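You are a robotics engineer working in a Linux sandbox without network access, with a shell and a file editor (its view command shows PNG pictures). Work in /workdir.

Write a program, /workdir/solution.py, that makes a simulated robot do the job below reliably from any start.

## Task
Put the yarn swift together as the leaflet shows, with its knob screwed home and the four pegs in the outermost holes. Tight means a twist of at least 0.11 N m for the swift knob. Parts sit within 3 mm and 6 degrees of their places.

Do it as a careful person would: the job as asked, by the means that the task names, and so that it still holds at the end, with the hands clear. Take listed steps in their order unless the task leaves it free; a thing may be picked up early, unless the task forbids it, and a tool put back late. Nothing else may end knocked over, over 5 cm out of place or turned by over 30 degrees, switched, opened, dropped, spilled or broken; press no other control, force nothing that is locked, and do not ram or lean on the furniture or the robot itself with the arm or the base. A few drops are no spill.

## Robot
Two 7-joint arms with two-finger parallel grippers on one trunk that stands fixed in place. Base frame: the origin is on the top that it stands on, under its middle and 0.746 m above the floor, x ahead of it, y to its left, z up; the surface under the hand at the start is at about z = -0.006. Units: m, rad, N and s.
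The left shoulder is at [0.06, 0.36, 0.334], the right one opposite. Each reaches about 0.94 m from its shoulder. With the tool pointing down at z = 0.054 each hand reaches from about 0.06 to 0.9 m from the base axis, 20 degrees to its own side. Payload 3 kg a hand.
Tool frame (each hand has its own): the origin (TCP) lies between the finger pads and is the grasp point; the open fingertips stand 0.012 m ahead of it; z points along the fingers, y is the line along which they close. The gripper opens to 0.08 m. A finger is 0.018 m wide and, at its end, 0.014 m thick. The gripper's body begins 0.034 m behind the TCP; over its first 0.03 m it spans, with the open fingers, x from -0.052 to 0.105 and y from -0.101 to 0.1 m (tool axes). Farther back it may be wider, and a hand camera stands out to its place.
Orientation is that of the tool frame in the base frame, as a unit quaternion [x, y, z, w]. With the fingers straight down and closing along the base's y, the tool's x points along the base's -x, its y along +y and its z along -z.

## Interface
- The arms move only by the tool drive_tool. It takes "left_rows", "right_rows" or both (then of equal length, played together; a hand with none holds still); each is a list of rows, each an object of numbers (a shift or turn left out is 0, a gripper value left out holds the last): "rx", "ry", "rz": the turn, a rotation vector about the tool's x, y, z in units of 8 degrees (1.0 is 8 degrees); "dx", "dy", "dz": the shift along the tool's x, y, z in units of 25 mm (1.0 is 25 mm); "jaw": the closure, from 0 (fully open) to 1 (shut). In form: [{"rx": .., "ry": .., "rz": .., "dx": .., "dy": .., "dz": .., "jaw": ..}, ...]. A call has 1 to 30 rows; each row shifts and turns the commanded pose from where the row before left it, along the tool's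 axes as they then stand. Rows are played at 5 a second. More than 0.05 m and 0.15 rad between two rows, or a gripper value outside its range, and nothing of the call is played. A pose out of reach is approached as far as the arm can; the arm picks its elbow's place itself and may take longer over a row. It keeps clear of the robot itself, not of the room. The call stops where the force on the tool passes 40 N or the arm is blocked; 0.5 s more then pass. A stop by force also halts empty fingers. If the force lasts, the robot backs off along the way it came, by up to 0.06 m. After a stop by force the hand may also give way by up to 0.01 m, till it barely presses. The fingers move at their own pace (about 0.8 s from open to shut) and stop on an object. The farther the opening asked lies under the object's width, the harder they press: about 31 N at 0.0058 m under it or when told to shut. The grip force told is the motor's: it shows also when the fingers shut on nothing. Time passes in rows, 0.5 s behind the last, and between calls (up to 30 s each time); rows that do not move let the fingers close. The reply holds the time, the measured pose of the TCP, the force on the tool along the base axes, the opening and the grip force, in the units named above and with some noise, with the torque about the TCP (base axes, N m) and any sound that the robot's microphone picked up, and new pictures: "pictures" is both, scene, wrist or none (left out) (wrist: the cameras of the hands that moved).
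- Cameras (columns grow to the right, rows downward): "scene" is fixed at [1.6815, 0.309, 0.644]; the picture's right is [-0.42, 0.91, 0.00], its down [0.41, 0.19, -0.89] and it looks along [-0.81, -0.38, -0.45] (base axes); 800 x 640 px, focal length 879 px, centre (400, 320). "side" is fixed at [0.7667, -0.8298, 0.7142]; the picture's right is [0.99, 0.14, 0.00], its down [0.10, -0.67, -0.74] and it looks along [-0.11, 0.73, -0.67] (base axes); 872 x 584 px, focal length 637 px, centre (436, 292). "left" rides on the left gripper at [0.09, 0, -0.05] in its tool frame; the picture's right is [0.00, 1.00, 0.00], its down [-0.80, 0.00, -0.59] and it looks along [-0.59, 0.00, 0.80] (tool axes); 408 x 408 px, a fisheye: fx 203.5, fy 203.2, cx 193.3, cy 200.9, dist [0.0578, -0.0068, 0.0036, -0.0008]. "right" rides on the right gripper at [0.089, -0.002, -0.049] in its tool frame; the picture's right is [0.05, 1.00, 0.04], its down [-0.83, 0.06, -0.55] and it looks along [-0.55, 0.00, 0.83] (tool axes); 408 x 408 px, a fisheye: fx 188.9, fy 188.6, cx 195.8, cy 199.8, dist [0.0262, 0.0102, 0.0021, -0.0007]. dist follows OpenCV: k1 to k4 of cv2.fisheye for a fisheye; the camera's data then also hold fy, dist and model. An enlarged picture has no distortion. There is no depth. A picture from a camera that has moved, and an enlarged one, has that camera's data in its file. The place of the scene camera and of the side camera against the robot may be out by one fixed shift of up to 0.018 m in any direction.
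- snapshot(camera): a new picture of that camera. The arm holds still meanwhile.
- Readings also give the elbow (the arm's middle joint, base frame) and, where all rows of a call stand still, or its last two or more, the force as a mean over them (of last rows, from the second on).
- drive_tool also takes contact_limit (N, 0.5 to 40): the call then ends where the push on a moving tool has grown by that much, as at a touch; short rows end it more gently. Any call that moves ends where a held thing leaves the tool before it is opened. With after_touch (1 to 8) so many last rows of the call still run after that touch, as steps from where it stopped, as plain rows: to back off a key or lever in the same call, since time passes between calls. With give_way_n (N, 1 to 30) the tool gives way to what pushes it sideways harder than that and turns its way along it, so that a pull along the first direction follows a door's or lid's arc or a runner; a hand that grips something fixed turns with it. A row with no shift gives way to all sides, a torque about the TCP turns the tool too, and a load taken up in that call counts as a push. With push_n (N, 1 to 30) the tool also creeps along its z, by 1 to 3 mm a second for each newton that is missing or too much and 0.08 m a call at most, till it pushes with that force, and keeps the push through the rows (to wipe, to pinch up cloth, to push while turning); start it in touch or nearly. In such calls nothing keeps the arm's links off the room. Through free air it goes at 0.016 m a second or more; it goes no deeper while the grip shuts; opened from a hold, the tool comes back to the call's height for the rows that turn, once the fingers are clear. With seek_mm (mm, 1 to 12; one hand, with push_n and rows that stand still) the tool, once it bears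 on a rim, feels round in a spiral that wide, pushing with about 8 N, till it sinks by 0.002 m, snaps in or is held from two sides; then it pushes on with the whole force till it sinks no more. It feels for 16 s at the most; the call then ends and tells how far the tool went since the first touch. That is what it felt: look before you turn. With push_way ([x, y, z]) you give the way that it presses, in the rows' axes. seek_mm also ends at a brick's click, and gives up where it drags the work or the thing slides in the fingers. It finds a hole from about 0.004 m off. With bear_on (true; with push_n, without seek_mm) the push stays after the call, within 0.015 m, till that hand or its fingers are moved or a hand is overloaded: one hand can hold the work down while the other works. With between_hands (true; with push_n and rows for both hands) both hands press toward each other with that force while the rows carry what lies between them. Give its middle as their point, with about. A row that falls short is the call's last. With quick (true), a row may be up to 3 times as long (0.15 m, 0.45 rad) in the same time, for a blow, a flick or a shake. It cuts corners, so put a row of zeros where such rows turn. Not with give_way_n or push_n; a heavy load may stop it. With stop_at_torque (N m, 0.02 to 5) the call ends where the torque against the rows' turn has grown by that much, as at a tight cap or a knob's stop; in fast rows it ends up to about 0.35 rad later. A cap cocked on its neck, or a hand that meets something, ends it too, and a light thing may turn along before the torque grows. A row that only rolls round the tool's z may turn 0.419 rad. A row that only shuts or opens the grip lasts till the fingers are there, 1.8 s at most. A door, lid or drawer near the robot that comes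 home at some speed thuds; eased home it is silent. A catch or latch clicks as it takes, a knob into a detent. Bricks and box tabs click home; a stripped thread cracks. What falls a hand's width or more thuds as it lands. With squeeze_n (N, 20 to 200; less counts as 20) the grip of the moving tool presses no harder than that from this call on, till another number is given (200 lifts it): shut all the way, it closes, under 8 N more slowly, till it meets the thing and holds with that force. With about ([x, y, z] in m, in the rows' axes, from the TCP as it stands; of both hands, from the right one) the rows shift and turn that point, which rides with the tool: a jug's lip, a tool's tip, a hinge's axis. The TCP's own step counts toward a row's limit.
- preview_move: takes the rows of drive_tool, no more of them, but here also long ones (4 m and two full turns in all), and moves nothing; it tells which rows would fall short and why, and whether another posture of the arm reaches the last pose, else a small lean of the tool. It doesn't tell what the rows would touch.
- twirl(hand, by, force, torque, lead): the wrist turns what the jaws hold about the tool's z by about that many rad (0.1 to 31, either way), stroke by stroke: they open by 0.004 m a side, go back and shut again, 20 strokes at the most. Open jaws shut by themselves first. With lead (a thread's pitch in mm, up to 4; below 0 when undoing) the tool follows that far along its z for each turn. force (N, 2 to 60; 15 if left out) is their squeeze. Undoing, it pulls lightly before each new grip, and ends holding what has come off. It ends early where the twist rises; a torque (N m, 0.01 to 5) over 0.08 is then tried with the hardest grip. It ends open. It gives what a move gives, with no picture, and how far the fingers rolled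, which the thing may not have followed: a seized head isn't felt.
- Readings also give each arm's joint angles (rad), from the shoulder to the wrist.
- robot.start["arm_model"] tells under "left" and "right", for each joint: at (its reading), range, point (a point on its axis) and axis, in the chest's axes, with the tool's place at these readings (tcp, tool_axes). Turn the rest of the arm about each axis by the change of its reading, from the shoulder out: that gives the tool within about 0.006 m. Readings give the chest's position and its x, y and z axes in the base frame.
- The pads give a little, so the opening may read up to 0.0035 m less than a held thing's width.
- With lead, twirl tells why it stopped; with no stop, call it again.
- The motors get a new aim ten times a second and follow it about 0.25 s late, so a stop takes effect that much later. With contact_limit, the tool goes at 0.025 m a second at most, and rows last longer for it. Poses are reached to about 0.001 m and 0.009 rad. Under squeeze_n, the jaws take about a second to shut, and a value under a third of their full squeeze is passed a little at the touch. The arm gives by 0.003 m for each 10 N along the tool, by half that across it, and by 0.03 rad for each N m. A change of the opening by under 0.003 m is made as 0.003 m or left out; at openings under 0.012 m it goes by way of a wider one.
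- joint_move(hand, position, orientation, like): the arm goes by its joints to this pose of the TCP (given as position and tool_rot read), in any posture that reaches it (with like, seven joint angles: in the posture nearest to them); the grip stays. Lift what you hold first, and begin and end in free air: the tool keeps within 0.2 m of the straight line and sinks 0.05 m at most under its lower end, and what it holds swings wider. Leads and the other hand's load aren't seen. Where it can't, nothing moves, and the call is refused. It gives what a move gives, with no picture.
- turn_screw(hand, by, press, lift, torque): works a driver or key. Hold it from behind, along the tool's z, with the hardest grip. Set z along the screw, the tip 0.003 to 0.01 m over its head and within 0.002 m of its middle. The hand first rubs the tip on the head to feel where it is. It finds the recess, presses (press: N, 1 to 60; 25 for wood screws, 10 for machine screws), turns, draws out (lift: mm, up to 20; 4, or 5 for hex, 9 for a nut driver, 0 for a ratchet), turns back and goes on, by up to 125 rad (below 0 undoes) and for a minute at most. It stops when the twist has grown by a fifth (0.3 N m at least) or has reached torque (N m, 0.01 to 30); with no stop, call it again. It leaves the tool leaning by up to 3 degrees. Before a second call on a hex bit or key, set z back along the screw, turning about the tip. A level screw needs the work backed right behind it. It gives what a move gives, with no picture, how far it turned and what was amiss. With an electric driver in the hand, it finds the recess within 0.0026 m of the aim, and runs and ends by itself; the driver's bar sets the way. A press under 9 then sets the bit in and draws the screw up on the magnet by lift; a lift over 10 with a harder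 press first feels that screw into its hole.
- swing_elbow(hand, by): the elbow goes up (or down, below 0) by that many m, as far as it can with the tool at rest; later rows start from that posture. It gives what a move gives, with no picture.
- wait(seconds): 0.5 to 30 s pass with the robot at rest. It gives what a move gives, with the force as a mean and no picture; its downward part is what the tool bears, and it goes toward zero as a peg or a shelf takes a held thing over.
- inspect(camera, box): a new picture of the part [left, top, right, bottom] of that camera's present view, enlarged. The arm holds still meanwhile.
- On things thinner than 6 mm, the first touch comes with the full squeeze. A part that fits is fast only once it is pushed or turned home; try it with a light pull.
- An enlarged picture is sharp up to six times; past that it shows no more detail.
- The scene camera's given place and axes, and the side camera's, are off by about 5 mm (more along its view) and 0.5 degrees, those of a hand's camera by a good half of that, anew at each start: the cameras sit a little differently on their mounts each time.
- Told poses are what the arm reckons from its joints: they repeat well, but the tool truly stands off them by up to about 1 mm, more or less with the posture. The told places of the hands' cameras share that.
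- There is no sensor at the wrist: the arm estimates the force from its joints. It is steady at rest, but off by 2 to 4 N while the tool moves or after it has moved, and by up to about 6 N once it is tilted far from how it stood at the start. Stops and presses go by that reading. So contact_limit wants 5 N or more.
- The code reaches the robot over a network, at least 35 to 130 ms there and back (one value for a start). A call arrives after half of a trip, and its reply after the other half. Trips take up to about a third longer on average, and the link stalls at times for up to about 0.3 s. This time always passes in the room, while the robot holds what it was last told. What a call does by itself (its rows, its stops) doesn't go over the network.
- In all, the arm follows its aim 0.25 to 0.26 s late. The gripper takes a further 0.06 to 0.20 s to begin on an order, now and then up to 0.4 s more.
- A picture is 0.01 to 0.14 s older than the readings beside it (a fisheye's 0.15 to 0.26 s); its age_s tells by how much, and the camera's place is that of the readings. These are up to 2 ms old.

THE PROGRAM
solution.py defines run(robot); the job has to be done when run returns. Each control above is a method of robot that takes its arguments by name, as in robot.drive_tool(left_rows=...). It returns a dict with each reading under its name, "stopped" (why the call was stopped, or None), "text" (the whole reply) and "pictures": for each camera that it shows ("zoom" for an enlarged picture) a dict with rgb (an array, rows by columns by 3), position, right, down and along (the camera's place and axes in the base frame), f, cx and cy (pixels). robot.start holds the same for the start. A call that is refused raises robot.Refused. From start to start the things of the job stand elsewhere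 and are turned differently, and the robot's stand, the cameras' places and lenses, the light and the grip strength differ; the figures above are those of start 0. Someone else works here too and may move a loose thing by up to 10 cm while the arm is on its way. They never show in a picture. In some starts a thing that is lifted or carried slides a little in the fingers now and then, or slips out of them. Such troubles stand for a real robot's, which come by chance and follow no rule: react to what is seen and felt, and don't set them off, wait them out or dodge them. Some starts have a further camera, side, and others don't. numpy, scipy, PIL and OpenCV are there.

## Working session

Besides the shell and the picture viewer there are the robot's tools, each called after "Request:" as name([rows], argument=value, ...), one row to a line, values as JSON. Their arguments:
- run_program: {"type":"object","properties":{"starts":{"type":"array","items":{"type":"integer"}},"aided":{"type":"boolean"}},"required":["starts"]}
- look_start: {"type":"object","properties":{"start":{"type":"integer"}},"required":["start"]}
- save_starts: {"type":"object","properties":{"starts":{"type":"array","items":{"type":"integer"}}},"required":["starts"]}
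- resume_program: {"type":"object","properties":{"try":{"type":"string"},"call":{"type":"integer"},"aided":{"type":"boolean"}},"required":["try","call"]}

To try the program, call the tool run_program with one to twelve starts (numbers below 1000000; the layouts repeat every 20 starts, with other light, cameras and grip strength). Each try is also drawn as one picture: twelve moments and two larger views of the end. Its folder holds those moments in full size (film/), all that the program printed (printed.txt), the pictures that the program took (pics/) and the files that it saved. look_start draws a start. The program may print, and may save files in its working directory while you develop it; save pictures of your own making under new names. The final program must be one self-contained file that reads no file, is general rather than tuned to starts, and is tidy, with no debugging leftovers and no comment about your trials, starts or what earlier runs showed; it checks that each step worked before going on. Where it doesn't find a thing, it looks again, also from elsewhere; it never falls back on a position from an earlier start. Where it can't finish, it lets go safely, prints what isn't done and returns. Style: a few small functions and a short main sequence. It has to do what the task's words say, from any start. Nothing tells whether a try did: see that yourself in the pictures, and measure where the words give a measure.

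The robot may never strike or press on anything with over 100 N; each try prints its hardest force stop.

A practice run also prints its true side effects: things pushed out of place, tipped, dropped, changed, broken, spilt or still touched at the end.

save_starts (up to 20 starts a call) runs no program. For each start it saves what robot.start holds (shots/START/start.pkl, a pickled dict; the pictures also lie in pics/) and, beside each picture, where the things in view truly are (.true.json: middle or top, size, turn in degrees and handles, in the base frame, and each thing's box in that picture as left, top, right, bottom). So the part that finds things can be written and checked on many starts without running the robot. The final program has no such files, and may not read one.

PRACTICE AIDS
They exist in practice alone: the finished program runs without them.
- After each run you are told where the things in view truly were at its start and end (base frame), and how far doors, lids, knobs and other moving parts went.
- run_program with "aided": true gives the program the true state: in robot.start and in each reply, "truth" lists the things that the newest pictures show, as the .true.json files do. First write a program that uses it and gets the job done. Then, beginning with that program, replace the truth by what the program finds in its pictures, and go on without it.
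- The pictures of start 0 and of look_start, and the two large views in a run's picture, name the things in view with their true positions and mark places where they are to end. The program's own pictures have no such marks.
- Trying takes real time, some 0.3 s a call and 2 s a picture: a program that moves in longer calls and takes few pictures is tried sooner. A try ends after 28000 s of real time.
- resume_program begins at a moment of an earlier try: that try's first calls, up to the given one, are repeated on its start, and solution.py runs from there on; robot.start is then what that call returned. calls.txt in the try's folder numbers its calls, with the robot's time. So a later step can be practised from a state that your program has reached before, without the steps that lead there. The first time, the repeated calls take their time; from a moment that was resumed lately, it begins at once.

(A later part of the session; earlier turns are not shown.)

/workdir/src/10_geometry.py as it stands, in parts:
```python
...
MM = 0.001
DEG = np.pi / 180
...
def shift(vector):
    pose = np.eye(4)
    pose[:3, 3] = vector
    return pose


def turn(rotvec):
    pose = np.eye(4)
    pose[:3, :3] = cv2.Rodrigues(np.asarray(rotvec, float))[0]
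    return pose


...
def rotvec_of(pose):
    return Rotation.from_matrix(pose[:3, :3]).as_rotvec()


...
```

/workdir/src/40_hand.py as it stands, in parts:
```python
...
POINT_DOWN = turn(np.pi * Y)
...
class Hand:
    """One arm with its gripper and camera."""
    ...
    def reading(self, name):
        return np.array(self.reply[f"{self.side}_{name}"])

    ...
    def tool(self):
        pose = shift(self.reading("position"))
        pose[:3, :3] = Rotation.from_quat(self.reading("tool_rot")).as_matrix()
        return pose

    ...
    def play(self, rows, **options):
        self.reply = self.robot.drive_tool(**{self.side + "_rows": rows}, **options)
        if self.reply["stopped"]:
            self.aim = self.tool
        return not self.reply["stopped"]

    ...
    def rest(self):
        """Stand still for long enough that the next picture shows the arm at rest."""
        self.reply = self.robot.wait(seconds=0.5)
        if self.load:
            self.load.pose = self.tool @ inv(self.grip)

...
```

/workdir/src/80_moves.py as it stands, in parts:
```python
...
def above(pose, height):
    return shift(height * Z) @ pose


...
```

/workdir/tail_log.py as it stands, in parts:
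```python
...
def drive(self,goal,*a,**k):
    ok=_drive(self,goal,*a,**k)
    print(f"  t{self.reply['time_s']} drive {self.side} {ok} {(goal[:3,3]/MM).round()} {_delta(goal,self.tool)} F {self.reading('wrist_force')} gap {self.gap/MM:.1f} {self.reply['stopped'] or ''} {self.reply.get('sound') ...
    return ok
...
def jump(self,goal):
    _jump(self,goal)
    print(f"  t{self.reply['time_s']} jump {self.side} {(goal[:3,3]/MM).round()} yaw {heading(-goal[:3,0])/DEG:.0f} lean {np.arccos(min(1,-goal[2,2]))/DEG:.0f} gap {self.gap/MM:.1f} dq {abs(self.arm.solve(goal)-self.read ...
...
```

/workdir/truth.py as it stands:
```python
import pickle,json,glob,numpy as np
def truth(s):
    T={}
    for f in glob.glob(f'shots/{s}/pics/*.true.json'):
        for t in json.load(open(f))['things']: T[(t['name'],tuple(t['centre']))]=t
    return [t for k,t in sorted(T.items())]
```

```bash
cd /workdir && cat src/60_search.py src/65_look.py src/70_plan.py src/80_moves.py
```

```text
# ---------------------------------------------------------------- searching

def level_grid(frame, half, cell):
    """Points in the xy plane of a frame, to the given distances from its origin."""
    grid = np.mgrid[-half[0]:half[0]:cell, -half[1]:half[1]:cell, 0:1]
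    return apply(frame, np.moveaxis(grid, 0, -1)[:, :, 0])


def find_board(view, frame):
    """The green board, as far as its colour tells, in the plane of a frame."""
    grid = level_grid(frame, (0.7, 0.7), 4 * MM)
    colours, inside = view.colours(grid)
    greenness = np.log(colours + 10) @ [-0.75, 1, -0.25]
    green = inside & (greenness > np.percentile(greenness[inside], [25, 96]).mean())
    green = ndimage.binary_opening(green, iterations=2)
    patches = ndimage.label(ndimage.binary_dilation(green, iterations=6))[0]
    points = grid[green & (patches == np.bincount(patches[green], minlength=1).argmax())]
    middle, (length, width), angle = cv2.minAreaRect(points[:, :2].astype(np.float32))
    yaw = wrap((angle + 90 * (length < width)) * DEG, np.pi)
    return Part(BOARD, shift([*middle, frame[2, 3]]) @ turn(yaw * Z))


def find_leaflet(board, views):
    """The leaflet: the best fit among the places round the board where a panel is paler
    than the table along its lower edge and its sides."""
    model = Part(LEAFLET, shift(-8 * MM * Z) @ turn(-LEAFLET_LEAN * X))
    paths = (np.array([(x, 0, 200), (x, 0, z), (0, 0, z), (-x, 0, z), (-x, 0, 200)])
             for x, z in ((192, 20), (228, -16)))
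    rims = [model.point(np.vstack(np.linspace(path[:-1], path[1:], 6))) for path in paths]

    def paleness(places):
        axes = Rotation.from_rotvec(-places[:, 2:] * Z).as_matrix()
        origins = (places * [1, 1, 0] + board.pose[:3, 3])[:, None]
        total = 0
        for view in views:
            (paper, seen), (table, also) = (view.colours(rim @ axes + origins) for rim in rims)
            bluer = np.log((paper + 10) / (table + 10)) @ [-1, 0, 1]
            total = total + (seen * also * bluer.clip(-0.1, 0.1)).sum(1)
        return total

    fits = []
    for sector in np.arange(0, 2 * np.pi, 0.5):
        out, bearing, yaw = np.mgrid[0.24:0.55:0.02, sector:sector + 0.5:0.06, -0.9:0.9:0.1].reshape(3, -1)
        places = np.c_[-out * np.sin(bearing), out * np.cos(bearing), bearing + yaw]
        x, y, yaw = places[paleness(places).argmax()]
        guess = model.at(shift(board.pose[:3, 3] + [x, y, 0]) @ turn(yaw * Z) @ model.pose)
        fits += [fit(guess, views, (), np.array([12, 12, 2]) * MM, np.array([0.5, 2, 3]) * DEG)
                 for _ in range(2)]
    return best_fit(fits)


def edge_field(views, grid):
    """The edges that the views agree on in a level grid, as strength * exp(2i * direction)."""
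    field, count = np.zeros(grid.shape[:2], np.complex64), 0.3
    for view in views:
        colours, inside = view.colours(grid)
        levels = np.log(colours + 25)
        tensor = ((cv2.Sobel(levels, -1, 1, 0) - 1j * cv2.Sobel(levels, -1, 0, 1)) ** 2).sum(-1)
        field, count = field + inside * tensor / (abs(tensor) + 0.15), count + inside
    field = field / count.astype(np.float32)
    return ndimage.gaussian_filter(field, 0.7) - ndimage.gaussian_filter(field, 6)


def likely_places(model, views, frame, half, count):
    """Where, turned about the vertical, a model's level edges best match those in the views.

    The model is posed relative to the frame; so many copies are given in the base frame.
    """
    seen = model.outline(100 * Z)
    points, tangents = model.point(model.shape.points[seen]), model.shape.tangents[seen] @ model.axes.T
    points, tangents = (values[abs(tangents[:, 2]) < 0.4] for values in (points, tangents))
    cell = max(1.8, model.shape.size / 110) * MM
    grid = level_grid(frame, half, cell)
    size = [fft.next_fast_len(n) for n in grid.shape[:2]]
    layer = np.round((points[:, 2] - np.median(points[:, 2])) / 0.025)
    layers = [layer == number for number in np.unique(layer)]
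    spectra = [fft.fft2(edge_field(views, grid + np.median(points[among, 2]) * Z), size)
               for among in layers]
    upright = abs(model.pose[2, 2]) > 0.99
    yaws = np.arange(0, model.kind.period + 1e-6 if upright else 2 * np.pi, 3 * cell / MM / model.shape.size)
    best, best_yaw = np.full(size, -np.inf), np.zeros(size)
    for yaw in yaws:
        spin, total = turn(yaw * Z), 0
        cells = np.round(apply(spin, points)[:, :2] / cell).astype(int) % size
        directions = (apply(spin, tangents) @ [1, 1j, 0]) ** 2
        for among, spectrum in zip(layers, spectra):
            template = np.zeros(size, np.complex64)
            template[tuple(cells[among].T)] = directions[among]
            total = total + spectrum * fft.fft2(template).conj()
        score = fft.ifft2(total).real
        best, best_yaw = np.maximum(best, score), np.where(score > best, yaw, best_yaw)
    peaks = np.argwhere(best == ndimage.maximum_filter(best, 9))
    peaks = peaks[np.argsort(-best[tuple(peaks.T)])[:count]]
    return [model.at(frame @ shift([*(peak * cell - half), 0]) @ turn(best_yaw[tuple(peak)] * Z) @ model.pose)
            for peak in peaks]


def resting(kind, roll, scale):
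    """A part rolled onto one of its sides, lying at the origin."""
    part = Part(kind, turn(roll * X), scale)
    return part.at(shift(-np.r_[part.centre[:2], part.cloud[:, 2].min()]) @ part.pose)


def coincide(first, second):
    """Whether much of either part lies within the bounds of the other."""
    def share(part, other):
        points, (low, high) = other.local(part.cloud), other.shape.bounds
        return ((points > low - 2) & (points < high + 2)).all(1).mean()

    return max(share(first, second), share(second, first)) > 0.4


def search(bench, kind, views, rolls=(0,)):
    """The part of a kind that fits the views best and is no known thing, or None."""
    def is_new(part):
        return not any(coincide(part, thing) for thing in bench.things)

    fits = [fit(guess, views, bench.things, turns=turns * DEG)
            for roll in rolls
            for guess in likely_places(resting(kind, roll * DEG, bench.board.scale), views,
                                       bench.board.pose, (0.6, 0.34), 24 if kind is PEG else 8)
            if is_new(guess) for turns in (3, 10)]
    good = [found for found in fits if found.support > 0.56 and is_new(found.part)]
    return best_fit(good).part if good else None


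# ---------------------------------------------------------------- keeping track of things

SLIDE = np.array([3, 3, 0.5]) * MM
SPIN = np.array([0.1, 0.1, 4]) * DEG


def measure(bench, part, views, shifts=3 * MM, turns=5 * DEG):
    """Correct a part's pose by pictures; False if it is not about where it was."""
    found = best_fit(fit(part, views, bench.others(part), share * shifts, share * turns)
                     for share in (0.4, 1, 1, 2))
    if found.support > 0.52:
        part.pose = found.part.pose
    return found.support > 0.52


def move_swift(bench, anchor, pose):
    change = pose @ inv(anchor.pose)
    for part in bench.swift:
        part.pose = change @ part.pose


def measure_swift(bench, anchor, views):
    """Measure one part of the swift and move the others with it."""
    before = anchor.pose
    if not measure(bench, anchor, views, SLIDE, SPIN):
        raise Trouble("the swift is not where it was")
    anchor.pose, after = before, anchor.pose
    move_swift(bench, anchor, after)


def survey(bench, stations, height=0.38, spin=0.0):
    """Overlapping pictures of the board and its surroundings, and whole pictures."""
    tiles, wholes = [], []
    for hand, along in itertools.product(bench.hands, stations):
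        point = apply(bench.board.pose, along * X)
        if hand is bench.nearest_hand(point) or norm((point - hand.shoulder)[:2]) < 0.86:
            go_to_view(bench, hand, point, height, spin)
            tiles += [hand.look(point + side * bench.board.axes[:, 1], 0.18) for side in (-0.12, 0.12)]
            wholes.append(hand.look())
    return tiles, wholes


def calibrate_on_foot(bench, hand, foot):
    """Refine a camera's mount, and the kit's size and height, by views all round the foot."""
    views = []
    for spin in (-90 * DEG, 0, 90 * DEG):
        go_to_view(bench, hand, foot.point(SPINDLE_TOP * Z), 0.08, spin)
        views += hand.look_at(foot, 0.004)
    found = best_fit(fit(foot, views, stretch=0.02, mount=(0.4 * MM, 0.3 * DEG)) for _ in range(4))
    if found.support < 0.65:
        raise Trouble("the spindle foot is not where it was")
    hand.mount = found.correction @ hand.mount
    foot.pose, foot.scale = found.part.pose, found.part.scale
    bench.board.pose[2, 3], bench.board.scale = foot.pose[2, 3], foot.scale


# ---------------------------------------------------------------- choosing a grasp

Plan = namedtuple("Plan", "cost hand grip goal")
NO_PLAN = Plan(np.inf, None, None, None)
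STANDOFF = 0.07
HOVER = 0.035


def jaw_gap(part):
    return (part.kind.width * part.scale + 13) * MM


def holds(part):
    """Tool poses on a part, in its frame, each with what speaks against it; the best first."""
    boxes = np.concatenate([hand_boxes(jaw_gap(part)), CAMERA_BOXES])
    options = []
    for (x, z, cost), pitch in itertools.product(part.kind.grips, range(-60, 61, 15)):
        hold = shift(np.array([x, 0, z]) * part.scale * MM) @ turn(pitch * DEG * Y) @ POINT_DOWN
        if box_distance(part.at(inv(hold)).cloud / MM, boxes).min() > 2:
            options.append((cost + (pitch / 30) ** 2, hold))
    return sorted(options, key=lambda option: option[0])


def approach_cost(hand, tool, gap, rise, obstacles, limit):
    """How tight it is to bring the hand straight down to a pose; infinite above the limit."""
    tools = [shift(height * Z) @ tool for height in np.linspace(0, rise, 4)]
    room = np.inf
    for pose in tools:
        room = min(room, obstacles.hand_room(pose, gap)) if hand.arm.may_reach(pose) else 0
        if room < 1.2 * MM or 12 * MM / (room + 3 * MM) > limit:
            return np.inf
    postures = [hand.arm.solve(pose) for pose in (tools[0], tools[-1])]
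    if any(joints is None for joints in postures) or obstacles.arm_room(hand.arm, postures[0]) < 0.015:
        return np.inf
    return 12 * MM / (room + 3 * MM) + 0.1 / (min(map(hand.arm.room, postures)) + 0.04)


def best_spin(hand, part, hold, rise, obstacles, limit):
    """Among the turns that leave a part alike, the one that suits a hold best, and its cost."""
    best, period = (np.inf, np.eye(4)), part.kind.period or 15 * DEG
    for angle in np.arange(0, 2 * np.pi - 1e-6, period):
        spin = turn(angle * Z)
        cost = approach_cost(hand, part.pose @ spin @ hold, jaw_gap(part), rise, obstacles, limit)
        if cost < limit:
            best, limit = (cost, spin), cost
    return best


def plan_transfer(hands, part, goal, depth, obstacles, limit=12.0):
    """The best way to take a part and to lower it by a depth into a goal, or NO_PLAN."""
    best = NO_PLAN
    for (cost, hold), hand in itertools.product(holds(part), hands):
        if cost > limit - 0.6:
            break
        if part.kind is KNOB and depth and hold[2, 2] > -0.99:
            continue
        taking, spin = best_spin(hand, part, hold, STANDOFF, obstacles, limit - cost - 0.3)
        if taking < limit:
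            placing, end_spin = best_spin(hand, part.at(goal), hold, depth + HOVER, obstacles,
                                          limit - cost - taking)
            if placing < limit:
                limit = cost + taking + placing
                best = Plan(limit, hand, spin @ hold, goal @ end_spin @ inv(spin))
    return best


# ---------------------------------------------------------------- handling parts

TOUCH = 7


def above(pose, height):
    return shift(height * Z) @ pose


def take(bench, part, plan):
    """Look at a part from just above, grip it and lift it."""
    hand = plan.hand
    for _ in range(3):
        before = part.centre
        bench.travel(hand, above(part.pose @ plan.grip, STANDOFF))
        hand.rest()
        if not measure(bench, part, hand.look_at(part, 0.008)):
            raise Trouble(f"the {part.kind.name} is not where it was")
        if norm(part.centre - before) < 0.008:
            break
    grasp = part.pose @ plan.grip
    along_fingers = unit(Z - grasp[2, 1] * grasp[:3, 1])
    hand.set_gap(jaw_gap(part))
    hand.drive(shift(0.05 * along_fingers) @ grasp)
    if not hand.drive(grasp, 0.025, contact_limit=TOUCH):
        raise Trouble(f"the fingers met something beside the {part.kind.name}")
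    hand.set_gap(0)
    if abs(hand.gap - part.kind.width * part.scale * MM) > 3.5 * MM:
        raise Trouble(f"the fingers missed the {part.kind.name}")
    hand.load, hand.grip = part, plan.grip
    hand.drive(above(grasp, STANDOFF), 0.06)


def measure_load(bench, hand):
    """Measure how the held part sits in the fingers."""
    hand.rest()
    part = hand.load
    if hand.gap < part.kind.width * part.scale * MM - 5 * MM:
        hand.load = None
        raise Trouble(f"the {part.kind.name} slipped out of the fingers")
    views = hand.look_at(part)
    if not measure(bench, part, views):
        raise Trouble(f"the {part.kind.name} sits badly in the fingers")
    hand.grip = inv(part.pose) @ views[0].tool


def let_go(hand, rise):
    hand.set_gap(hand.gap + 0.012)
    hand.load = None
    hand.drive(above(hand.aim, rise), 0.08)


def seat_of(bench, kind, hole=0):
    """The pose that a part is to have in the swift."""
    foot = bench.swift[0]
    pose = foot.pose @ shift(kind.seat * foot.scale * MM * Z)
    if kind is PEG:
        return pose @ turn(hole * np.pi / 2 * Z) @ shift(OUTER_HOLE * foot.scale * MM * X)
    return pose @ turn((kind in (CROSS, UPPER_ARM)) * np.pi / 2 * Z)
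```

```bash
cd /workdir && cat tail_log.py tail_mech.py build.py ed.py lib.py; ls src
```

```text
import pickle as _pickle, time as _time
np.set_printoptions(suppress=True,linewidth=200)
LOG=[]; _NV=[0]
def _show(p): return f"{p.kind.name} {(p.pose[:3,3]/MM).round(1)} tilt {(p.pose[:2,2]/DEG).round(1)} yaw {heading(p.pose[:3,0])/DEG:.1f}"
def _delta(a,b): return f"d {((b[:3,3]-a[:3,3])/MM).round(2)} r {(rotvec_of(b@inv(a))/DEG).round(2)}"
_measure=measure; _best_fit=best_fit; _last=[None]
def best_fit(fits):
    _last[0]=_best_fit(fits); return _last[0]
def measure(bench,part,views,*a,**k):
    before=part.pose; ok=_measure(bench,part,views,*a,**k); f=_last[0]
    print(f'  #{len(LOG)} measure {ok} {f.support:.2f}',_show(f.part),_delta(before,f.part.pose))
    LOG.append(dict(kind=part.kind.name,scale=part.scale,before=before,after=f.part.pose,support=f.support,args=a,views=[v.number for v in views],others=[(o.kind.name,o.pose,o.scale) for o in bench.others(part)]))
    return ok
_look=Hand.look; VIEWS=[]
def look(self,*a,**k):
    v=_look(self,*a,**k); v.number=len(VIEWS)
    VIEWS.append(({k:x for k,x in v.picture.items() if k!='rgb'},v.tool,v.mount,self.gap,self.side)); return v
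Hand.look=look
_drive=Hand.drive
def drive(self,goal,*a,**k):
    ok=_drive(self,goal,*a,**k)
    print(f"  t{self.reply['time_s']} drive {self.side} {ok} {(goal[:3,3]/MM).round()} {_delta(goal,self.tool)} F {self.reading('wrist_force')} gap {self.gap/MM:.1f} {self.reply['stopped'] or ''} {self.reply.get('sound') or ''}")
    return ok
Hand.drive=drive
_jump=Hand.jump
def jump(self,goal):
    _jump(self,goal)
    print(f"  t{self.reply['time_s']} jump {self.side} {(goal[:3,3]/MM).round()} yaw {heading(-goal[:3,0])/DEG:.0f} lean {np.arccos(min(1,-goal[2,2]))/DEG:.0f} gap {self.gap/MM:.1f} dq {abs(self.arm.solve(goal)-self.reading('joint angles')).max():.2f}")
Hand.jump=jump
_set_gap=Hand.set_gap
def set_gap(self,g,*a,**k):
    _set_gap(self,g,*a,**k); print(f"  t{self.reply['time_s']} gap {g/MM:.1f} -> {self.gap/MM:.1f} grip {self.reading('grasp_force')} F {self.reading('wrist_force')} {self.reply['stopped'] or ''}")
Hand.set_gap=set_gap
def dump():
    _pickle.dump((LOG,VIEWS),open('log.pkl','wb')); print('\n'*3000)
import traceback
KINDS={'spindle foot':FOOT,'cross foot':CROSS,'turned spacer':SPACER,'nylon ring':RING,'swift knob':KNOB,'skein peg':PEG}
def from_truth(bench,TT):
    T={t['name']:t for t in TT}; b=T['green project board']; sc=b['size'][0]/0.8
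    bench.board=Part(BOARD,shift([*b['centre'][:2],T['spindle foot']['foot_top_z'][0]])@turn(b['yaw']*DEG*Z),sc)
    l=T['yarn swift leaflet']
    bench.things=[Part(LEAFLET,shift([*l['centre'][:2],l['foot_top_z'][0]])@turn(l['yaw']*DEG*Z)@shift([0,-0.098,0])@turn(-LEAFLET_LEAN*X)),Part(RACK,bench.board.pose@shift(np.array([267.5,115,0])*MM*sc),sc)]
    for t in TT:
        k=KINDS.get(t['name'])
        if t['name']=='swift arm': k=LOWER_ARM if t['tilt']<90 else UPPER_ARM
        if k: bench.things.append(Part(k,shift(t['centre'])@turn(Z*t['yaw']*DEG)@shift(-k.shape.bounds.mean(0)*sc*MM),sc))
def put(bench,part,plan,anchor):
    hand=plan.hand; k=part.kind; entry=k.entry*part.scale*MM
    rel=inv(anchor.pose)@plan.goal
    hover=above(plan.goal@hand.grip,entry+HOVER)
    if k.period==np.pi: hover=hover@shift(0.045*Y*np.sign(hover[:3,1]@(hand.shoulder-hover[:3,3])))
    bench.travel(hand,hover); measure_load(bench,hand)
    if k is PEG:
        P=apply(plan.goal,entry*Z); views=[hand.look(P,0.025),hand.look(P,0.08)]
    else: views=hand.look_at(anchor)
    measure_swift(bench,anchor,views)
    if k is not PEG:
        for p in bench.swift[1:]: measure(bench,p,views,1*MM,np.array([.5,.5,4])*DEG)
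    goal=anchor.pose@rel
    hand.drive(above(goal@hand.grip,entry+0.02))
    for h in [entry+0.004,entry-0.008]+([24*part.scale*MM+0.004] if k is CROSS else [])+[0.0005]:
        if h<0: continue
        ok=hand.drive(above(goal@hand.grip,h),0.025 if h>entry else 0.012,contact_limit=TOUCH)
        measure_load(bench,hand); print('   off',_delta(above(goal,h),part.pose))
        if not ok: break
    if k is KNOB:
        for i in range(4):
            hand.reply=bench.robot.twirl(hand=hand.side,by=31,lead=1.25,torque=0.16); hand.aim=hand.tool
            print(hand.reply['text'])
            if hand.reply['stopped']: break
    let_go(hand,max(entry,0.03)+HOVER); hand.rest()
    measure(bench,part,hand.look_at(part)); print('   end',_delta(goal,part.pose))
    bench.swift.append(part)
def run(robot):
  try:
    bench=Bench(robot); from_truth(bench,robot.start['truth'])
    of=lambda k:[p for p in bench.things if p.kind is k]
    foot=of(FOOT)[0]; bench.swift=[foot]
    for h in bench.hands:
        h.drive(shift((0.40-h.aim[2,3])*Z)@h.aim); h.rest(); h.calibrate_on_pads()
    for h in bench.hands[::-1]:
        calibrate_on_foot(bench,h,foot); print('cal',_last[0].support,_delta(np.eye(4),_last[0].correction),_show(foot),foot.scale)
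    for k in (CROSS,SPACER,LOWER_ARM,UPPER_ARM,RING,KNOB):
        part=of(k)[0]; t=_time.time(); plan=plan_transfer(bench.hands,part,seat_of(bench,k),k.entry*MM,bench.obstacles(part))
        print('==',k.name,plan.cost,plan.hand.side,(plan.grip[:3,3]/MM).round(),round(_time.time()-t,1))
        take(bench,part,plan); put(bench,part,plan,foot)
    for hole in (2,3,1,0):
        plan,part=min(((plan_transfer(bench.hands,p,seat_of(bench,PEG,hole),0.016,bench.obstacles(p)),p) for p in of(PEG) if p not in bench.swift),key=lambda x:x[0].cost)
        print('== peg',hole,plan.cost,plan.hand.side,(plan.grip[:3,3]/MM).round())
        arm=of(UPPER_ARM if hole%2 else LOWER_ARM)[0]
        P=min((arm.point([s*150,0,2]) for s in (-1,1)),key=lambda P:norm(P-plan.goal[:3,3])); plan.goal[:3,3]=P
        take(bench,part,plan); put(bench,part,plan,arm)
    for h in bench.hands: bench.park(h)
  except Exception: traceback.print_exc(file=__import__('sys').stdout)
  for t in robot.snapshot(camera='scene')['truth']: print({k:t[k] for k in ('name','centre','yaw','tilt','foot_top_z') if k in t})
  dump()
import glob,sys
def source(): return ''.join(open(f).read() for f in sorted(glob.glob('/workdir/src/*.py')))
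if __name__=='__main__':
    s=source()
    for t in sys.argv[1:]: s+='\n\n'+open(t).read()
    open('/workdir/solution.py','w').write(s)
    compile(s,'solution.py','exec'); print(len(s.splitlines()),'lines')
def sub(f,a,b,n=1):
    s=open(f).read(); assert s.count(a)>=1,(f,a); assert n==0 or s.count(a)==1,('many',f,a); open(f,'w').write(s.replace(a,b))
def between(f,a,b,new):
    s=open(f).read(); i=s.index(a); j=s.index(b,i+1) if b else len(s); open(f,'w').write(s[:i]+new+s[j:])
import glob,pickle,time,sys
for _f in sorted(glob.glob('/workdir/src/*.py')): exec(compile(open(_f).read(),_f,'exec'))
from mont import mont
from truth import truth
np.set_printoptions(suppress=True,linewidth=200)
def draw(parts,view,k=2,camera=None,im=None,col=(255,255,0),others=()):
    if im is None: im=cv2.resize(view.picture['rgb'][...,::-1],None,fx=k,fy=k,interpolation=cv2.INTER_CUBIC)
    camera=view.camera if camera is None else camera
    for part in parts:
        P=part.point(part.shape.points[part.outline(camera[:3,3],[*view.blockers,*others])])
        uv,ok=project(view.picture,camera,P)
        for u in uv[ok]: cv2.circle(im,tuple((((u+.5)*k-.5)*16).astype(int).tolist()),20,col,-1,cv2.LINE_AA,4)
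    return im
KINDS={'spindle foot':FOOT,'cross foot':CROSS,'turned spacer':SPACER,'nylon ring':RING,'swift knob':KNOB,'skein peg':PEG}
def true_part(t,scale):
    k=KINDS.get(t['name'])
    if t['name']=='swift arm': k=LOWER_ARM if t['tilt']<90 else UPPER_ARM
    if k is None: return None
    return Part(k,shift(t['centre'])@turn(Z*t['yaw']*DEG)@shift(-k.shape.bounds.mean(0)*scale*MM),scale)
def true_parts(T):
    sc=[t['size'][0]/0.8 for t in T if 'board' in t['name']][0]
    return [p for p in (true_part(t,sc) for t in T) if p]
def show(p): return f"{p.kind.name} pos {(p.pose[:3,3]/MM).round(1)} tilt {(p.pose[:2,2]/DEG).round(1)} yaw {heading(p.pose[:3,0])/DEG:.1f} sc {p.scale:.4f}"
def load_survey(s):
    d=pickle.load(open(sorted(glob.glob(f'runs/01[01]_start{s}/survey.pkl'))[-1],'rb'))
    mk=lambda p,t,m,side: View(p,t,m,[Part(Kind('hand',Solid(hand_boxes(0.08))),t)])
    return [mk(*v) for v in d['views']],[mk(*v) for v in d['whole']],d['board'],d['start']
10_geometry.py
20_parts.py
30_vision.py
40_hand.py
50_bench.py
60_search.py
65_look.py
70_plan.py
80_moves.py
```

```bash
cd /workdir && ls runs/012_start16 runs/012_start16/pics runs/012_start16/film; tail -22 runs/012_start16/calls.txt | cut -c1-250
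```

```text
runs/012_start16:
calls.txt
film
film.png
log.pkl
pics
printed.txt
solution.py

runs/012_start16/film:
00_0s.png
01_6s.png
02_17s.png
03_25s.png
04_33s.png
05_38s.png
06_49s.png
07_58s.png
08_63s.png
09_72s.png
10_84s.png
11_84s.png

runs/012_start16/pics:
000_left.json
000_left.png
000_right.json
000_right.png
000_scene.json
000_scene.png
000_side.json
000_side.png
003_zoom.json
003_zoom.png
004_zoom.json
004_zoom.png
008_zoom.json
008_zoom.png
009_zoom.json
009_zoom.png
014_zoom.json
014_zoom.png
015_zoom.json
015_zoom.png
019_zoom.json
019_zoom.png
020_zoom.json
020_zoom.png
023_zoom.json
023_zoom.png
024_zoom.json
024_zoom.png
029_zoom.json
029_zoom.png
030_zoom.json
030_zoom.png
034_zoom.json
034_zoom.png
035_zoom.json
035_zoom.png
039_zoom.json
039_zoom.png
040_zoom.json
040_zoom.png
045_zoom.json
045_zoom.png
046_zoom.json
046_zoom.png
058_zoom.json
058_zoom.png
059_zoom.json
059_zoom.png
060_zoom.json
060_zoom.png
061_zoom.json
061_zoom.png
066_zoom.json
066_zoom.png
067_zoom.json
067_zoom.png
070_zoom.json
070_zoom.png
071_zoom.json
071_zoom.png
075_zoom.json
075_zoom.png
076_zoom.json
076_zoom.png
079_zoom.json
079_zoom.png
080_zoom.json
080_zoom.png
085_zoom.json
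085_zoom.png
086_zoom.json
086_zoom.png
087_scene.json
087_scene.png
54 62.7 s drive_tool
55 63.7 s wait
56 63.9 s inspect
57 64.0 s inspect
58 65.7 s drive_tool
59 66.8 s wait
60 66.8 s inspect
61 66.9 s inspect
62 71.8 s drive_tool
63 72.9 s wait
64 73.0 s inspect
65 73.0 s inspect
66 75.4 s drive_tool
67 76.5 s wait
68 76.6 s inspect
69 76.6 s inspect
70 77.8 s drive_tool
71 79.9 s drive_tool
72 81.0 s wait
73 81.1 s inspect
74 81.1 s inspect
75 84.1 s snapshot
```

View /workdir/runs/012_start16/film.png

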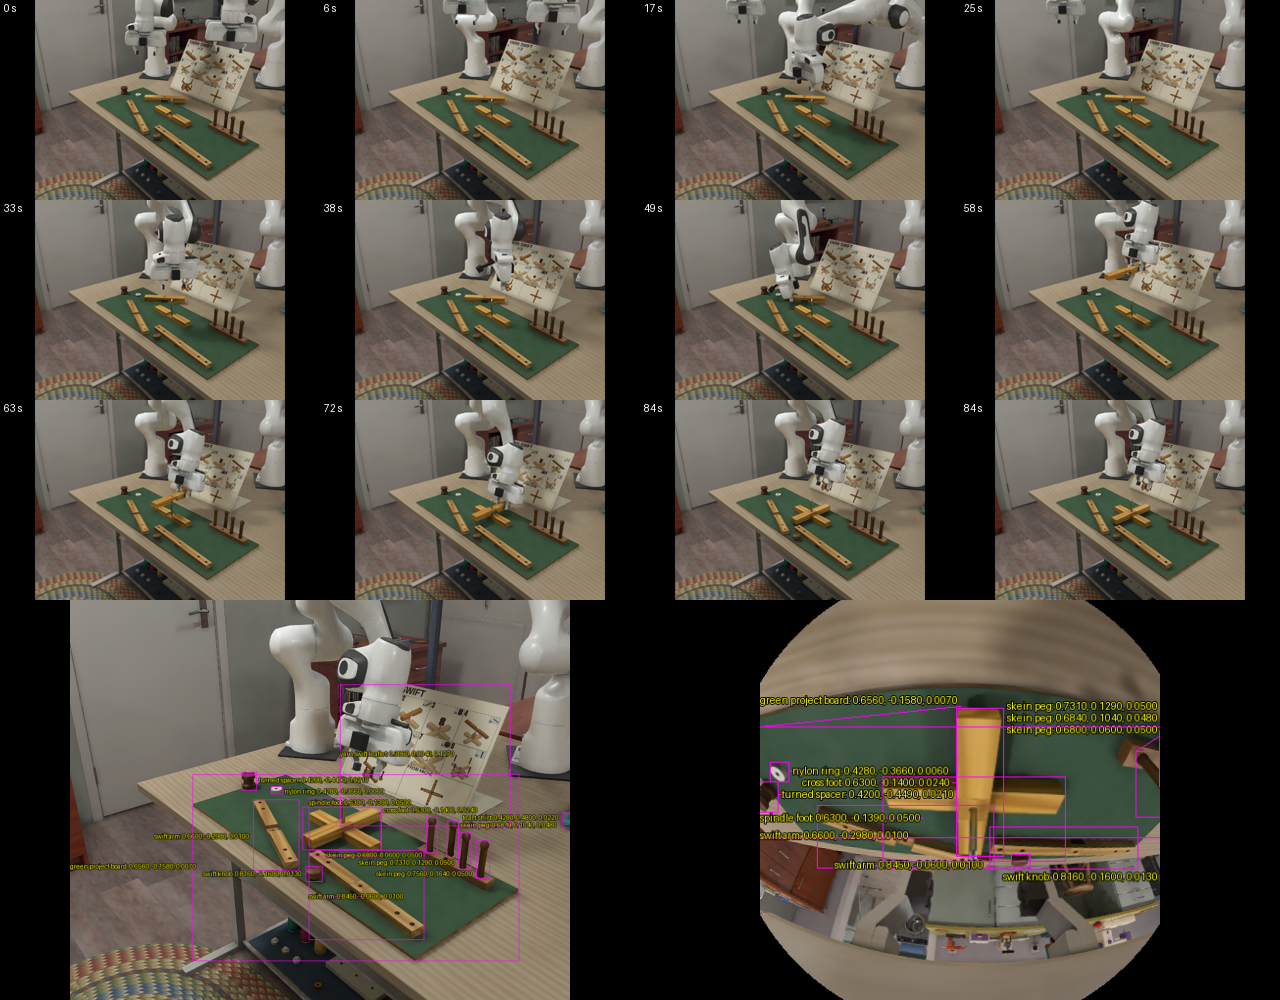

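```bash
cd /workdir && cat > tail_land.py <<'EOF'
np.set_printoptions(suppress=True,linewidth=200)
def run(robot):
    h=Hand(robot,'right')
    h.drive(shift((0.40-h.aim[2,3])*Z)@h.aim)
    g=shift([0.6,-0.2,0.36])@turn(-36*DEG*Z)@turn(15*DEG*Y)@POINT_DOWN
    def rep(tag,goal):
        print(tag,((h.tool[:3,3]-goal[:3,3])/MM).round(2),(rotvec_of(h.tool@inv(goal))/DEG).round(2),h.reading('joint angles'),h.reading('wrist_force'))
    h.jump(g); rep('jump',g)
    h.rest(); rep('rest',g)
    for rnd in range(2):
        for i in range(1,13):
            q=above(g,-0.005*i); h.drive(q,0.025,**({'contact_limit':7} if rnd else {})); rep(f'down {i}',q)
        h.reply=robot.wait(seconds=3); rep('wait',q)
        h.play([{}]*3); rep('still',q)
        h.drive(g); rep('up',g)
    for i in range(1,13):
        q=shift(0.25*MM*i*Y)@g; h.drive(q); rep(f'y {i}',q)
    for i in range(1,13):
        q=shift(0.25*MM*(12-i)*Y)@g; h.drive(q); rep(f'yb {i}',q)
    for i in range(1,9):
        q=shift(0.25*MM*i*X)@g; h.drive(q); rep(f'x {i}',q)
    for sp in (0.01,0.025,0.06,0.12):
        q=above(g,-0.06); h.drive(q,sp); rep(f'down {sp}',q)
        h.drive(g,sp); rep(f'up {sp}',g)
    for i in range(1,9):
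        q=above(g,-0.005*i); h.jump(q); rep(f'jump {i}',q)
    print(h.reply['text'])
    print('\n'*3000)
EOF
python build.py tail_land.py
```

```text
1099 lines
```

Request:
run_program(starts=[16], aided=true)

```text
start 16: the program ran to its end; ended at 98 s after 83 calls; force stops 0; side effects: none; picture: runs/013_start16/film.png
truly, at the start (base frame, m): cross foot middle [0.458, -0.211, 0.013], turned 97.0 degrees; turned spacer middle [0.42, -0.449, 0.021], turned -137.0 degrees; swift arm middle [0.66, -0.298, 0.01], turned -148.0 degrees; swift arm middle [0.845, -0.06, 0.01], turned 49.0 degrees; nylon ring middle [0.428, -0.366, 0.006], turned -58.0 degrees; skein peg middle [0.68, 0.06, 0.05], turned 140.0 degrees; skein peg middle [0.684, 0.104, 0.048], turned -96.0 degrees; skein peg middle [0.731, 0.129, 0.05], turned 50.0 degrees; skein peg middle [0.756, 0.164, 0.05], turned 54.0 degrees; swift knob middle [0.816, -0.16, 0.013], turned 131.0 degrees; spindle foot middle [0.629, -0.138, 0.05], turned 54.0 degrees; green project board middle [0.656, -0.158, 0.007], turned 54.0 degrees; yarn swift leaflet middle [0.306, 0.004, 0.127], turned 56.0 degrees
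truly, at the end (base frame, m): cross foot middle [0.458, -0.211, 0.013], turned 97.0 degrees; turned spacer middle [0.42, -0.449, 0.021], turned -137.0 degrees; swift arm middle [0.66, -0.298, 0.01], turned -148.0 degrees; swift arm middle [0.845, -0.06, 0.01], turned 49.0 degrees; nylon ring middle [0.428, -0.366, 0.006], turned -58.0 degrees; skein peg middle [0.68, 0.06, 0.05], turned 140.0 degrees; skein peg middle [0.684, 0.104, 0.048], turned -96.0 degrees; skein peg middle [0.731, 0.129, 0.05], turned 50.0 degrees; skein peg middle [0.756, 0.164, 0.05], turned 54.0 degrees; swift knob middle [0.816, -0.16, 0.013], turned 131.0 degrees; spindle foot middle [0.629, -0.138, 0.05], turned 54.0 degrees; green project board middle [0.656, -0.158, 0.007], turned 54.0 degrees; yarn swift leaflet middle [0.306, 0.004, 0.127], turned 56.0 degrees
```

```bash
cd /workdir && grep . runs/013_start16/printed.txt | cut -c1-400
```

```text
jump [ 0.3 -0.7  0.7] [-0.07 -0.11  0.04] [0.162 0.129 0.065 1.808 0.188 1.381 0.799] [-1.4  0.6 -0.5]
rest [ 0.3 -0.7  0.6] [-0.17 -0.1   0.2 ] [0.162 0.129 0.065 1.808 0.188 1.381 0.799] [-1.3  0.6 -0.6]
down 1 [-0.9 -0.9  0.5] [-0.17 -0.1   0.2 ] [0.162 0.129 0.065 1.82  0.188 1.368 0.798] [-0.5  0.5 -0.2]
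down 2 [-0.4 -0.9  0.2] [-0.17 -0.1   0.2 ] [0.162 0.133 0.065 1.831 0.188 1.354 0.796] [ 1.2  1.2 -0.1]
down 3 [-0.7 -0.7 -0.2] [-0.17 -0.1   0.2 ] [0.162 0.134 0.065 1.84  0.19  1.342 0.792] [-1.1  1.4  0.8]
down 4 [-0.7 -0.7  0.5] [-0.17 -0.1   0.2 ] [0.162 0.138 0.065 1.848 0.19  1.332 0.791] [-0.7  2.   2. ]
down 5 [-0.7  0.1  0.7] [-0.17 -0.1   0.2 ] [0.164 0.141 0.066 1.857 0.19  1.319 0.791] [0.8 0.  0.1]
down 6 [-0.7  0.1  0.8] [-0.17 -0.1   0.2 ] [0.164 0.145 0.066 1.864 0.19  1.309 0.789] [0.2 0.4 1.5]
down 7 [-0.9  0.1  0.6] [-0.17 -0.1   0.2 ] [0.164 0.148 0.066 1.873 0.192 1.297 0.787] [-0.7  0.6  1. ]
down 8 [-0.9 -0.1  0.8] [-0.17 -0.1   0.2 ] [0.164 0.152 0.066 1.881 0.192 1.285 0.785] [-2.3 -1.4  2.3]
down 9 [-0.7  0.   0.5] [-0.17 -0.1   0.2 ] [0.164 0.155 0.066 1.888 0.192 1.274 0.784] [-0.6  0.6  0.1]
down 10 [-0.7  0.   0.7] [-0.17 -0.1   0.2 ] [0.164 0.159 0.066 1.897 0.192 1.262 0.782] [-1.4  0.   1.4]
down 11 [-0.7  0.   1.2] [-0.17 -0.1   0.2 ] [0.164 0.164 0.066 1.902 0.194 1.251 0.78 ] [-0.4 -0.7  0.4]
down 12 [-0.9  0.7  0.8] [-0.17 -0.1   0.2 ] [0.166 0.168 0.068 1.911 0.194 1.239 0.778] [-0.9  0.4  0.5]
wait [-0.9  0.7  0.8] [-0.17 -0.1   0.2 ] [0.166 0.168 0.068 1.911 0.194 1.239 0.778] [-0.9  0.5  0.8]
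still [-0.9  0.7  0.8] [-0.17 -0.1   0.2 ] [0.166 0.168 0.068 1.911 0.194 1.239 0.778] [-0.9  0.4  0.7]
up [-1.2  0.3  0.5] [-0.2  -0.21  0.2 ] [0.162 0.126 0.066 1.813 0.188 1.377 0.801] [-0.4 -0.7 -0.7]
down 1 [-1.   0.5  1. ] [-0.1  -0.24  0.18] [0.162 0.129 0.066 1.82  0.188 1.368 0.799] [-0.2 -0.5 -1.3]
down 2 [-0.9  0.4  0.7] [-0.1  -0.24  0.18] [0.162 0.131 0.066 1.831 0.19  1.356 0.798] [-1.2  1.2  1.4]
down 3 [-1.   0.2  0.8] [-0.1  -0.24  0.18] [0.162 0.134 0.066 1.84  0.19  1.344 0.796] [-0.3 -0.3  2.8]
down 4 [-1.   0.6  1. ] [-0.1  -0.24  0.18] [0.162 0.138 0.066 1.848 0.19  1.332 0.794] [-1.3  0.4  0.1]
down 5 [-1.   0.4  1.2] [-0.1  -0.24  0.18] [0.164 0.14  0.066 1.857 0.19  1.321 0.792] [-1.   0.5  0.2]
down 6 [-0.9  0.5  0.7] [-0.1  -0.24  0.18] [0.164 0.145 0.066 1.866 0.19  1.309 0.791] [-1.1  0.2  0.6]
down 7 [-1.3  1.1  0.3] [-0.1  -0.24  0.18] [0.164 0.148 0.068 1.874 0.192 1.297 0.789] [0.5 1.2 1.8]
down 8 [-0.8  0.9  1.2] [-0.1  -0.24  0.18] [0.164 0.152 0.068 1.881 0.192 1.285 0.787] [-0.9  0.8 -0.7]
down 9 [-0.8  0.8  0.9] [-0.1  -0.24  0.18] [0.164 0.155 0.068 1.888 0.192 1.274 0.784] [ 1.2 -0.7  0.8]
down 10 [-1.1  0.5  1.1] [-0.1  -0.24  0.18] [0.164 0.159 0.068 1.897 0.192 1.262 0.782] [0.8 0.5 0.8]
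down 11 [-1.   1.   1.1] [-0.1  -0.24  0.18] [0.164 0.164 0.068 1.902 0.194 1.251 0.782] [-0.1 -0.1  1.8]
down 12 [-1.7  0.8  0.9] [-0.1  -0.24  0.18] [0.166 0.166 0.068 1.913 0.194 1.239 0.778] [-1.1 -1.5 -1.4]
wait [-1.7  0.8  0.9] [-0.1  -0.24  0.18] [0.166 0.166 0.068 1.913 0.194 1.239 0.778] [-1.  -1.5 -1.4]
still [-1.7  0.8  0.9] [-0.1  -0.24  0.18] [0.166 0.166 0.068 1.913 0.194 1.239 0.778] [-1.  -1.5 -1.4]
up [-2.   0.7  0.9] [-0.2  -0.21  0.2 ] [0.162 0.124 0.066 1.815 0.188 1.379 0.803] [-0.7  0.6 -0.3]
y 1 [-1.9   0.55  0.9 ] [-0.06 -0.13  0.19] [0.162 0.124 0.066 1.813 0.188 1.379 0.803] [-0.7  0.5 -0.3]
y 2 [-1.9  0.4  0.9] [-0.06 -0.13  0.19] [0.162 0.124 0.066 1.813 0.188 1.379 0.803] [-0.8  0.5 -0.3]
y 3 [-1.9   1.15  1.2 ] [-0.06 -0.13  0.19] [0.162 0.124 0.068 1.813 0.188 1.379 0.805] [-1.1  0.7 -0.5]
y 4 [-1.9  0.8  1.2] [-0.06 -0.13  0.19] [0.162 0.124 0.068 1.813 0.188 1.379 0.805] [-1.2  0.6 -0.6]
y 5 [-1.9   0.55  1.2 ] [-0.06 -0.13  0.19] [0.162 0.124 0.068 1.813 0.188 1.379 0.805] [-1.1  0.5 -0.6]
y 6 [-0.9  0.8  0.9] [-0.06 -0.13  0.19] [0.162 0.127 0.068 1.81  0.188 1.379 0.805] [-0.8  0.6  0.7]
y 7 [-1.    0.45  0.9 ] [-0.06 -0.13  0.19] [0.162 0.127 0.068 1.81  0.188 1.379 0.805] [-0.9  0.6  0.7]
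y 8 [-1.1  1.2  1.9] [-0.06 -0.13  0.19] [0.164 0.126 0.068 1.808 0.188 1.381 0.806] [-0.5  0.2  0.1]
y 9 [-1.1   0.85  1.9 ] [-0.06 -0.13  0.19] [0.164 0.127 0.068 1.808 0.188 1.381 0.806] [-0.4  0.3  0.1]
y 10 [-1.1  0.6  1.9] [-0.06 -0.13  0.19] [0.164 0.126 0.068 1.808 0.188 1.381 0.806] [-0.5  0.1  0.2]
y 11 [-1.1   0.35  1.9 ] [-0.06 -0.13  0.19] [0.164 0.127 0.068 1.808 0.188 1.381 0.806] [-0.5  0.1  0.1]
y 12 [-1.1  0.1  1.9] [-0.06 -0.13  0.19] [0.164 0.126 0.068 1.808 0.188 1.381 0.806] [-0.4  0.1  0.2]
yb 1 [-1.1   0.35  1.9 ] [-0.06 -0.13  0.19] [0.164 0.127 0.068 1.808 0.188 1.381 0.806] [-0.4  0.2  0.1]
yb 2 [-1.1  0.6  1.9] [-0.06 -0.13  0.19] [0.164 0.127 0.068 1.808 0.188 1.381 0.806] [-0.4  0.1  0.2]
yb 3 [-1.1   0.85  1.9 ] [-0.06 -0.13  0.19] [0.164 0.127 0.068 1.808 0.188 1.381 0.806] [-0.4  0.2  0.2]
yb 4 [-1.1  1.1  1.9] [-0.06 -0.13  0.19] [0.164 0.127 0.068 1.808 0.188 1.381 0.806] [-0.5  0.1  0.2]
yb 5 [-1.1   1.35  1.9 ] [-0.06 -0.13  0.19] [0.164 0.126 0.068 1.808 0.188 1.381 0.806] [-0.4  0.1  0.2]
yb 6 [-1.1  1.6  1.9] [-0.06 -0.13  0.19] [0.164 0.127 0.068 1.808 0.188 1.381 0.806] [-0.5  0.2  0.2]
yb 7 [-1.1   0.75  2.  ] [-0.06 -0.13  0.19] [0.162 0.127 0.068 1.808 0.188 1.381 0.805] [-0.7  0.2 -0.2]
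yb 8 [-1.1  1.   2. ] [-0.06 -0.13  0.19] [0.162 0.127 0.068 1.808 0.188 1.381 0.805] [-0.7  0.2 -0.2]
yb 9 [-1.1   1.25  2.  ] [-0.06 -0.13  0.19] [0.162 0.127 0.068 1.808 0.188 1.381 0.805] [-0.7  0.2 -0.2]
yb 10 [-1.5  1.5  1.3] [-0.06 -0.13  0.19] [0.162 0.124 0.068 1.813 0.188 1.379 0.805] [-0.8  0.4  1.5]
yb 11 [-1.5   1.75  1.  ] [-0.06 -0.13  0.19] [0.162 0.126 0.068 1.813 0.188 1.379 0.805] [-0.8  0.5  1.4]
yb 12 [-1.4  0.8  0.8] [-0.06 -0.13  0.19] [0.162 0.126 0.066 1.813 0.188 1.379 0.803] [0.5 0.3 2.5]
x 1 [-1.75  0.9   0.8 ] [-0.06 -0.13  0.19] [0.162 0.126 0.066 1.813 0.188 1.379 0.803] [0.4 0.3 2.6]
x 2 [-2.   0.9  0.8] [-0.06 -0.13  0.19] [0.162 0.126 0.066 1.813 0.188 1.379 0.803] [0.6 0.3 2.6]
x 3 [-2.25  0.9   0.8 ] [-0.06 -0.13  0.19] [0.162 0.126 0.066 1.813 0.188 1.379 0.803] [0.4 0.3 2.6]
x 4 [-1.6  1.3  1.3] [-0.06 -0.13  0.19] [0.162 0.127 0.068 1.808 0.188 1.381 0.803] [ 1.  -0.6  0.8]
x 5 [-1.85  1.2   1.6 ] [-0.06 -0.13  0.19] [0.162 0.127 0.068 1.808 0.188 1.381 0.803] [ 1.1 -0.6  1. ]
x 6 [-2.1  1.3  1.5] [-0.06 -0.13  0.19] [0.162 0.127 0.068 1.808 0.188 1.381 0.803] [ 1.1 -0.7  0.9]
x 7 [-1.95  0.8   1.6 ] [-0.07 -0.11  0.04] [0.161 0.129 0.066 1.806 0.188 1.382 0.803] [-1.3  0.1 -0.4]
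x 8 [-2.2  1.   1.7] [-0.06 -0.13  0.19] [0.162 0.129 0.066 1.806 0.188 1.382 0.803] [-1.2  0.1 -0.5]
down 0.01 [0.3 0.7 1. ] [-0.06 -0.13  0.19] [0.164 0.171 0.068 1.906 0.194 1.241 0.778] [-3.1 -0.4  0.1]
up 0.01 [0.  1.  1.7] [-0.06 -0.13  0.19] [0.161 0.129 0.068 1.805 0.188 1.382 0.803] [-0.3  2.4  0.6]
down 0.025 [0.2 0.7 1.2] [-0.06 -0.13  0.19] [0.162 0.171 0.07  1.906 0.194 1.243 0.778] [-0.9  0.5  0.8]
up 0.025 [0.1 0.7 1.1] [-0.06 -0.13  0.19] [0.161 0.129 0.068 1.806 0.188 1.381 0.803] [-0.8  0.2 -0.3]
down 0.06 [0.  0.7 1.6] [-0.06 -0.13  0.19] [0.162 0.171 0.07  1.906 0.194 1.243 0.778] [-0.7 -0.8  1.2]
up 0.06 [-0.3  0.6  1.3] [-0.2  -0.21  0.2 ] [0.159 0.127 0.07  1.808 0.188 1.381 0.803] [-1.8  2.   0.3]
down 0.12 [0.3 0.7 1.4] [-0.1  -0.24  0.18] [0.161 0.171 0.072 1.906 0.194 1.243 0.778] [-0.8  1.3  0. ]
up 0.12 [0.  0.6 1.8] [-0.2  -0.21  0.2 ] [0.159 0.129 0.07  1.806 0.187 1.382 0.803] [-1.3  1.2 -1. ]
jump 1 [ 0.4 -0.4  0.3] [-0.11 -0.22  0.04] [0.157 0.133 0.07  1.817 0.188 1.368 0.798] [-1.   1.7  0.6]
jump 2 [0.3 0.6 0.3] [-0.1  -0.24  0.18] [0.159 0.136 0.07  1.826 0.188 1.354 0.798] [-1.2  1.1 -1.2]
jump 3 [ 0.4 -0.1  0. ] [-0.1  -0.24  0.18] [0.159 0.138 0.07  1.836 0.188 1.344 0.794] [-0.7 -0.1 -0.1]
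jump 4 [ 0.5 -0.4  0.1] [-0.1  -0.24  0.18] [0.159 0.141 0.07  1.845 0.188 1.333 0.792] [-1.2  0.8 -0.4]
jump 5 [0.4 0.6 0. ] [-0.1  -0.24  0.18] [0.159 0.145 0.07  1.854 0.19  1.319 0.792] [-2.2  2.1  2.3]
jump 6 [-0.5  0.   0.2] [-0.1  -0.24  0.18] [0.159 0.145 0.07  1.866 0.19  1.307 0.789] [-0.1  1.3  0.8]
jump 7 [ 0.1  0.2 -0.1] [-0.1  -0.24  0.18] [0.159 0.152 0.07  1.871 0.19  1.297 0.787] [-1.   1.7  0.6]
jump 8 [0.3 0.4 0.3] [-0.1  -0.24  0.18] [0.159 0.155 0.07  1.878 0.19  1.285 0.785] [-0.3  1.   1.2]
time_s: 98.5
left_position: [0.5869, 0.0886, 0.3273]
left_tool_rot: [0.0, 1.0, 0.0, 0.0]
left_wrist_force: [-0.6, -0.3, 0.7]
left_moment: [0.1, -0.12, 0.08]
left_finger_gap: 0.08
left_grasp_force: 0.0
left_joint angles: [0.344, 0.14, 0.138, 1.906, -0.021, 1.098, 0.49]
left_elbow: [0.174, 0.3071, 0.6358]
right_position: [0.6003, -0.1996, 0.3203]
right_tool_rot: [0.305, 0.944, 0.04, -0.122]
right_wrist_force: [-0.3, 1.0, 1.2]
right_moment: [-0.25, -0.2, 0.12]
right_finger_gap: 0.08
right_grasp_force: 0.2
right_joint angles: [0.159, 0.155, 0.07, 1.878, 0.19, 1.285, 0.785]
right_elbow: [0.1881, -0.3341, 0.6342]
chest position: [-0.0, 0.0001, 0.334]
chest axes: [[1.0, 0.0, 0.0], [0.0, 1.0, 0.0], [0.0, 0.0, 1.0]]
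```

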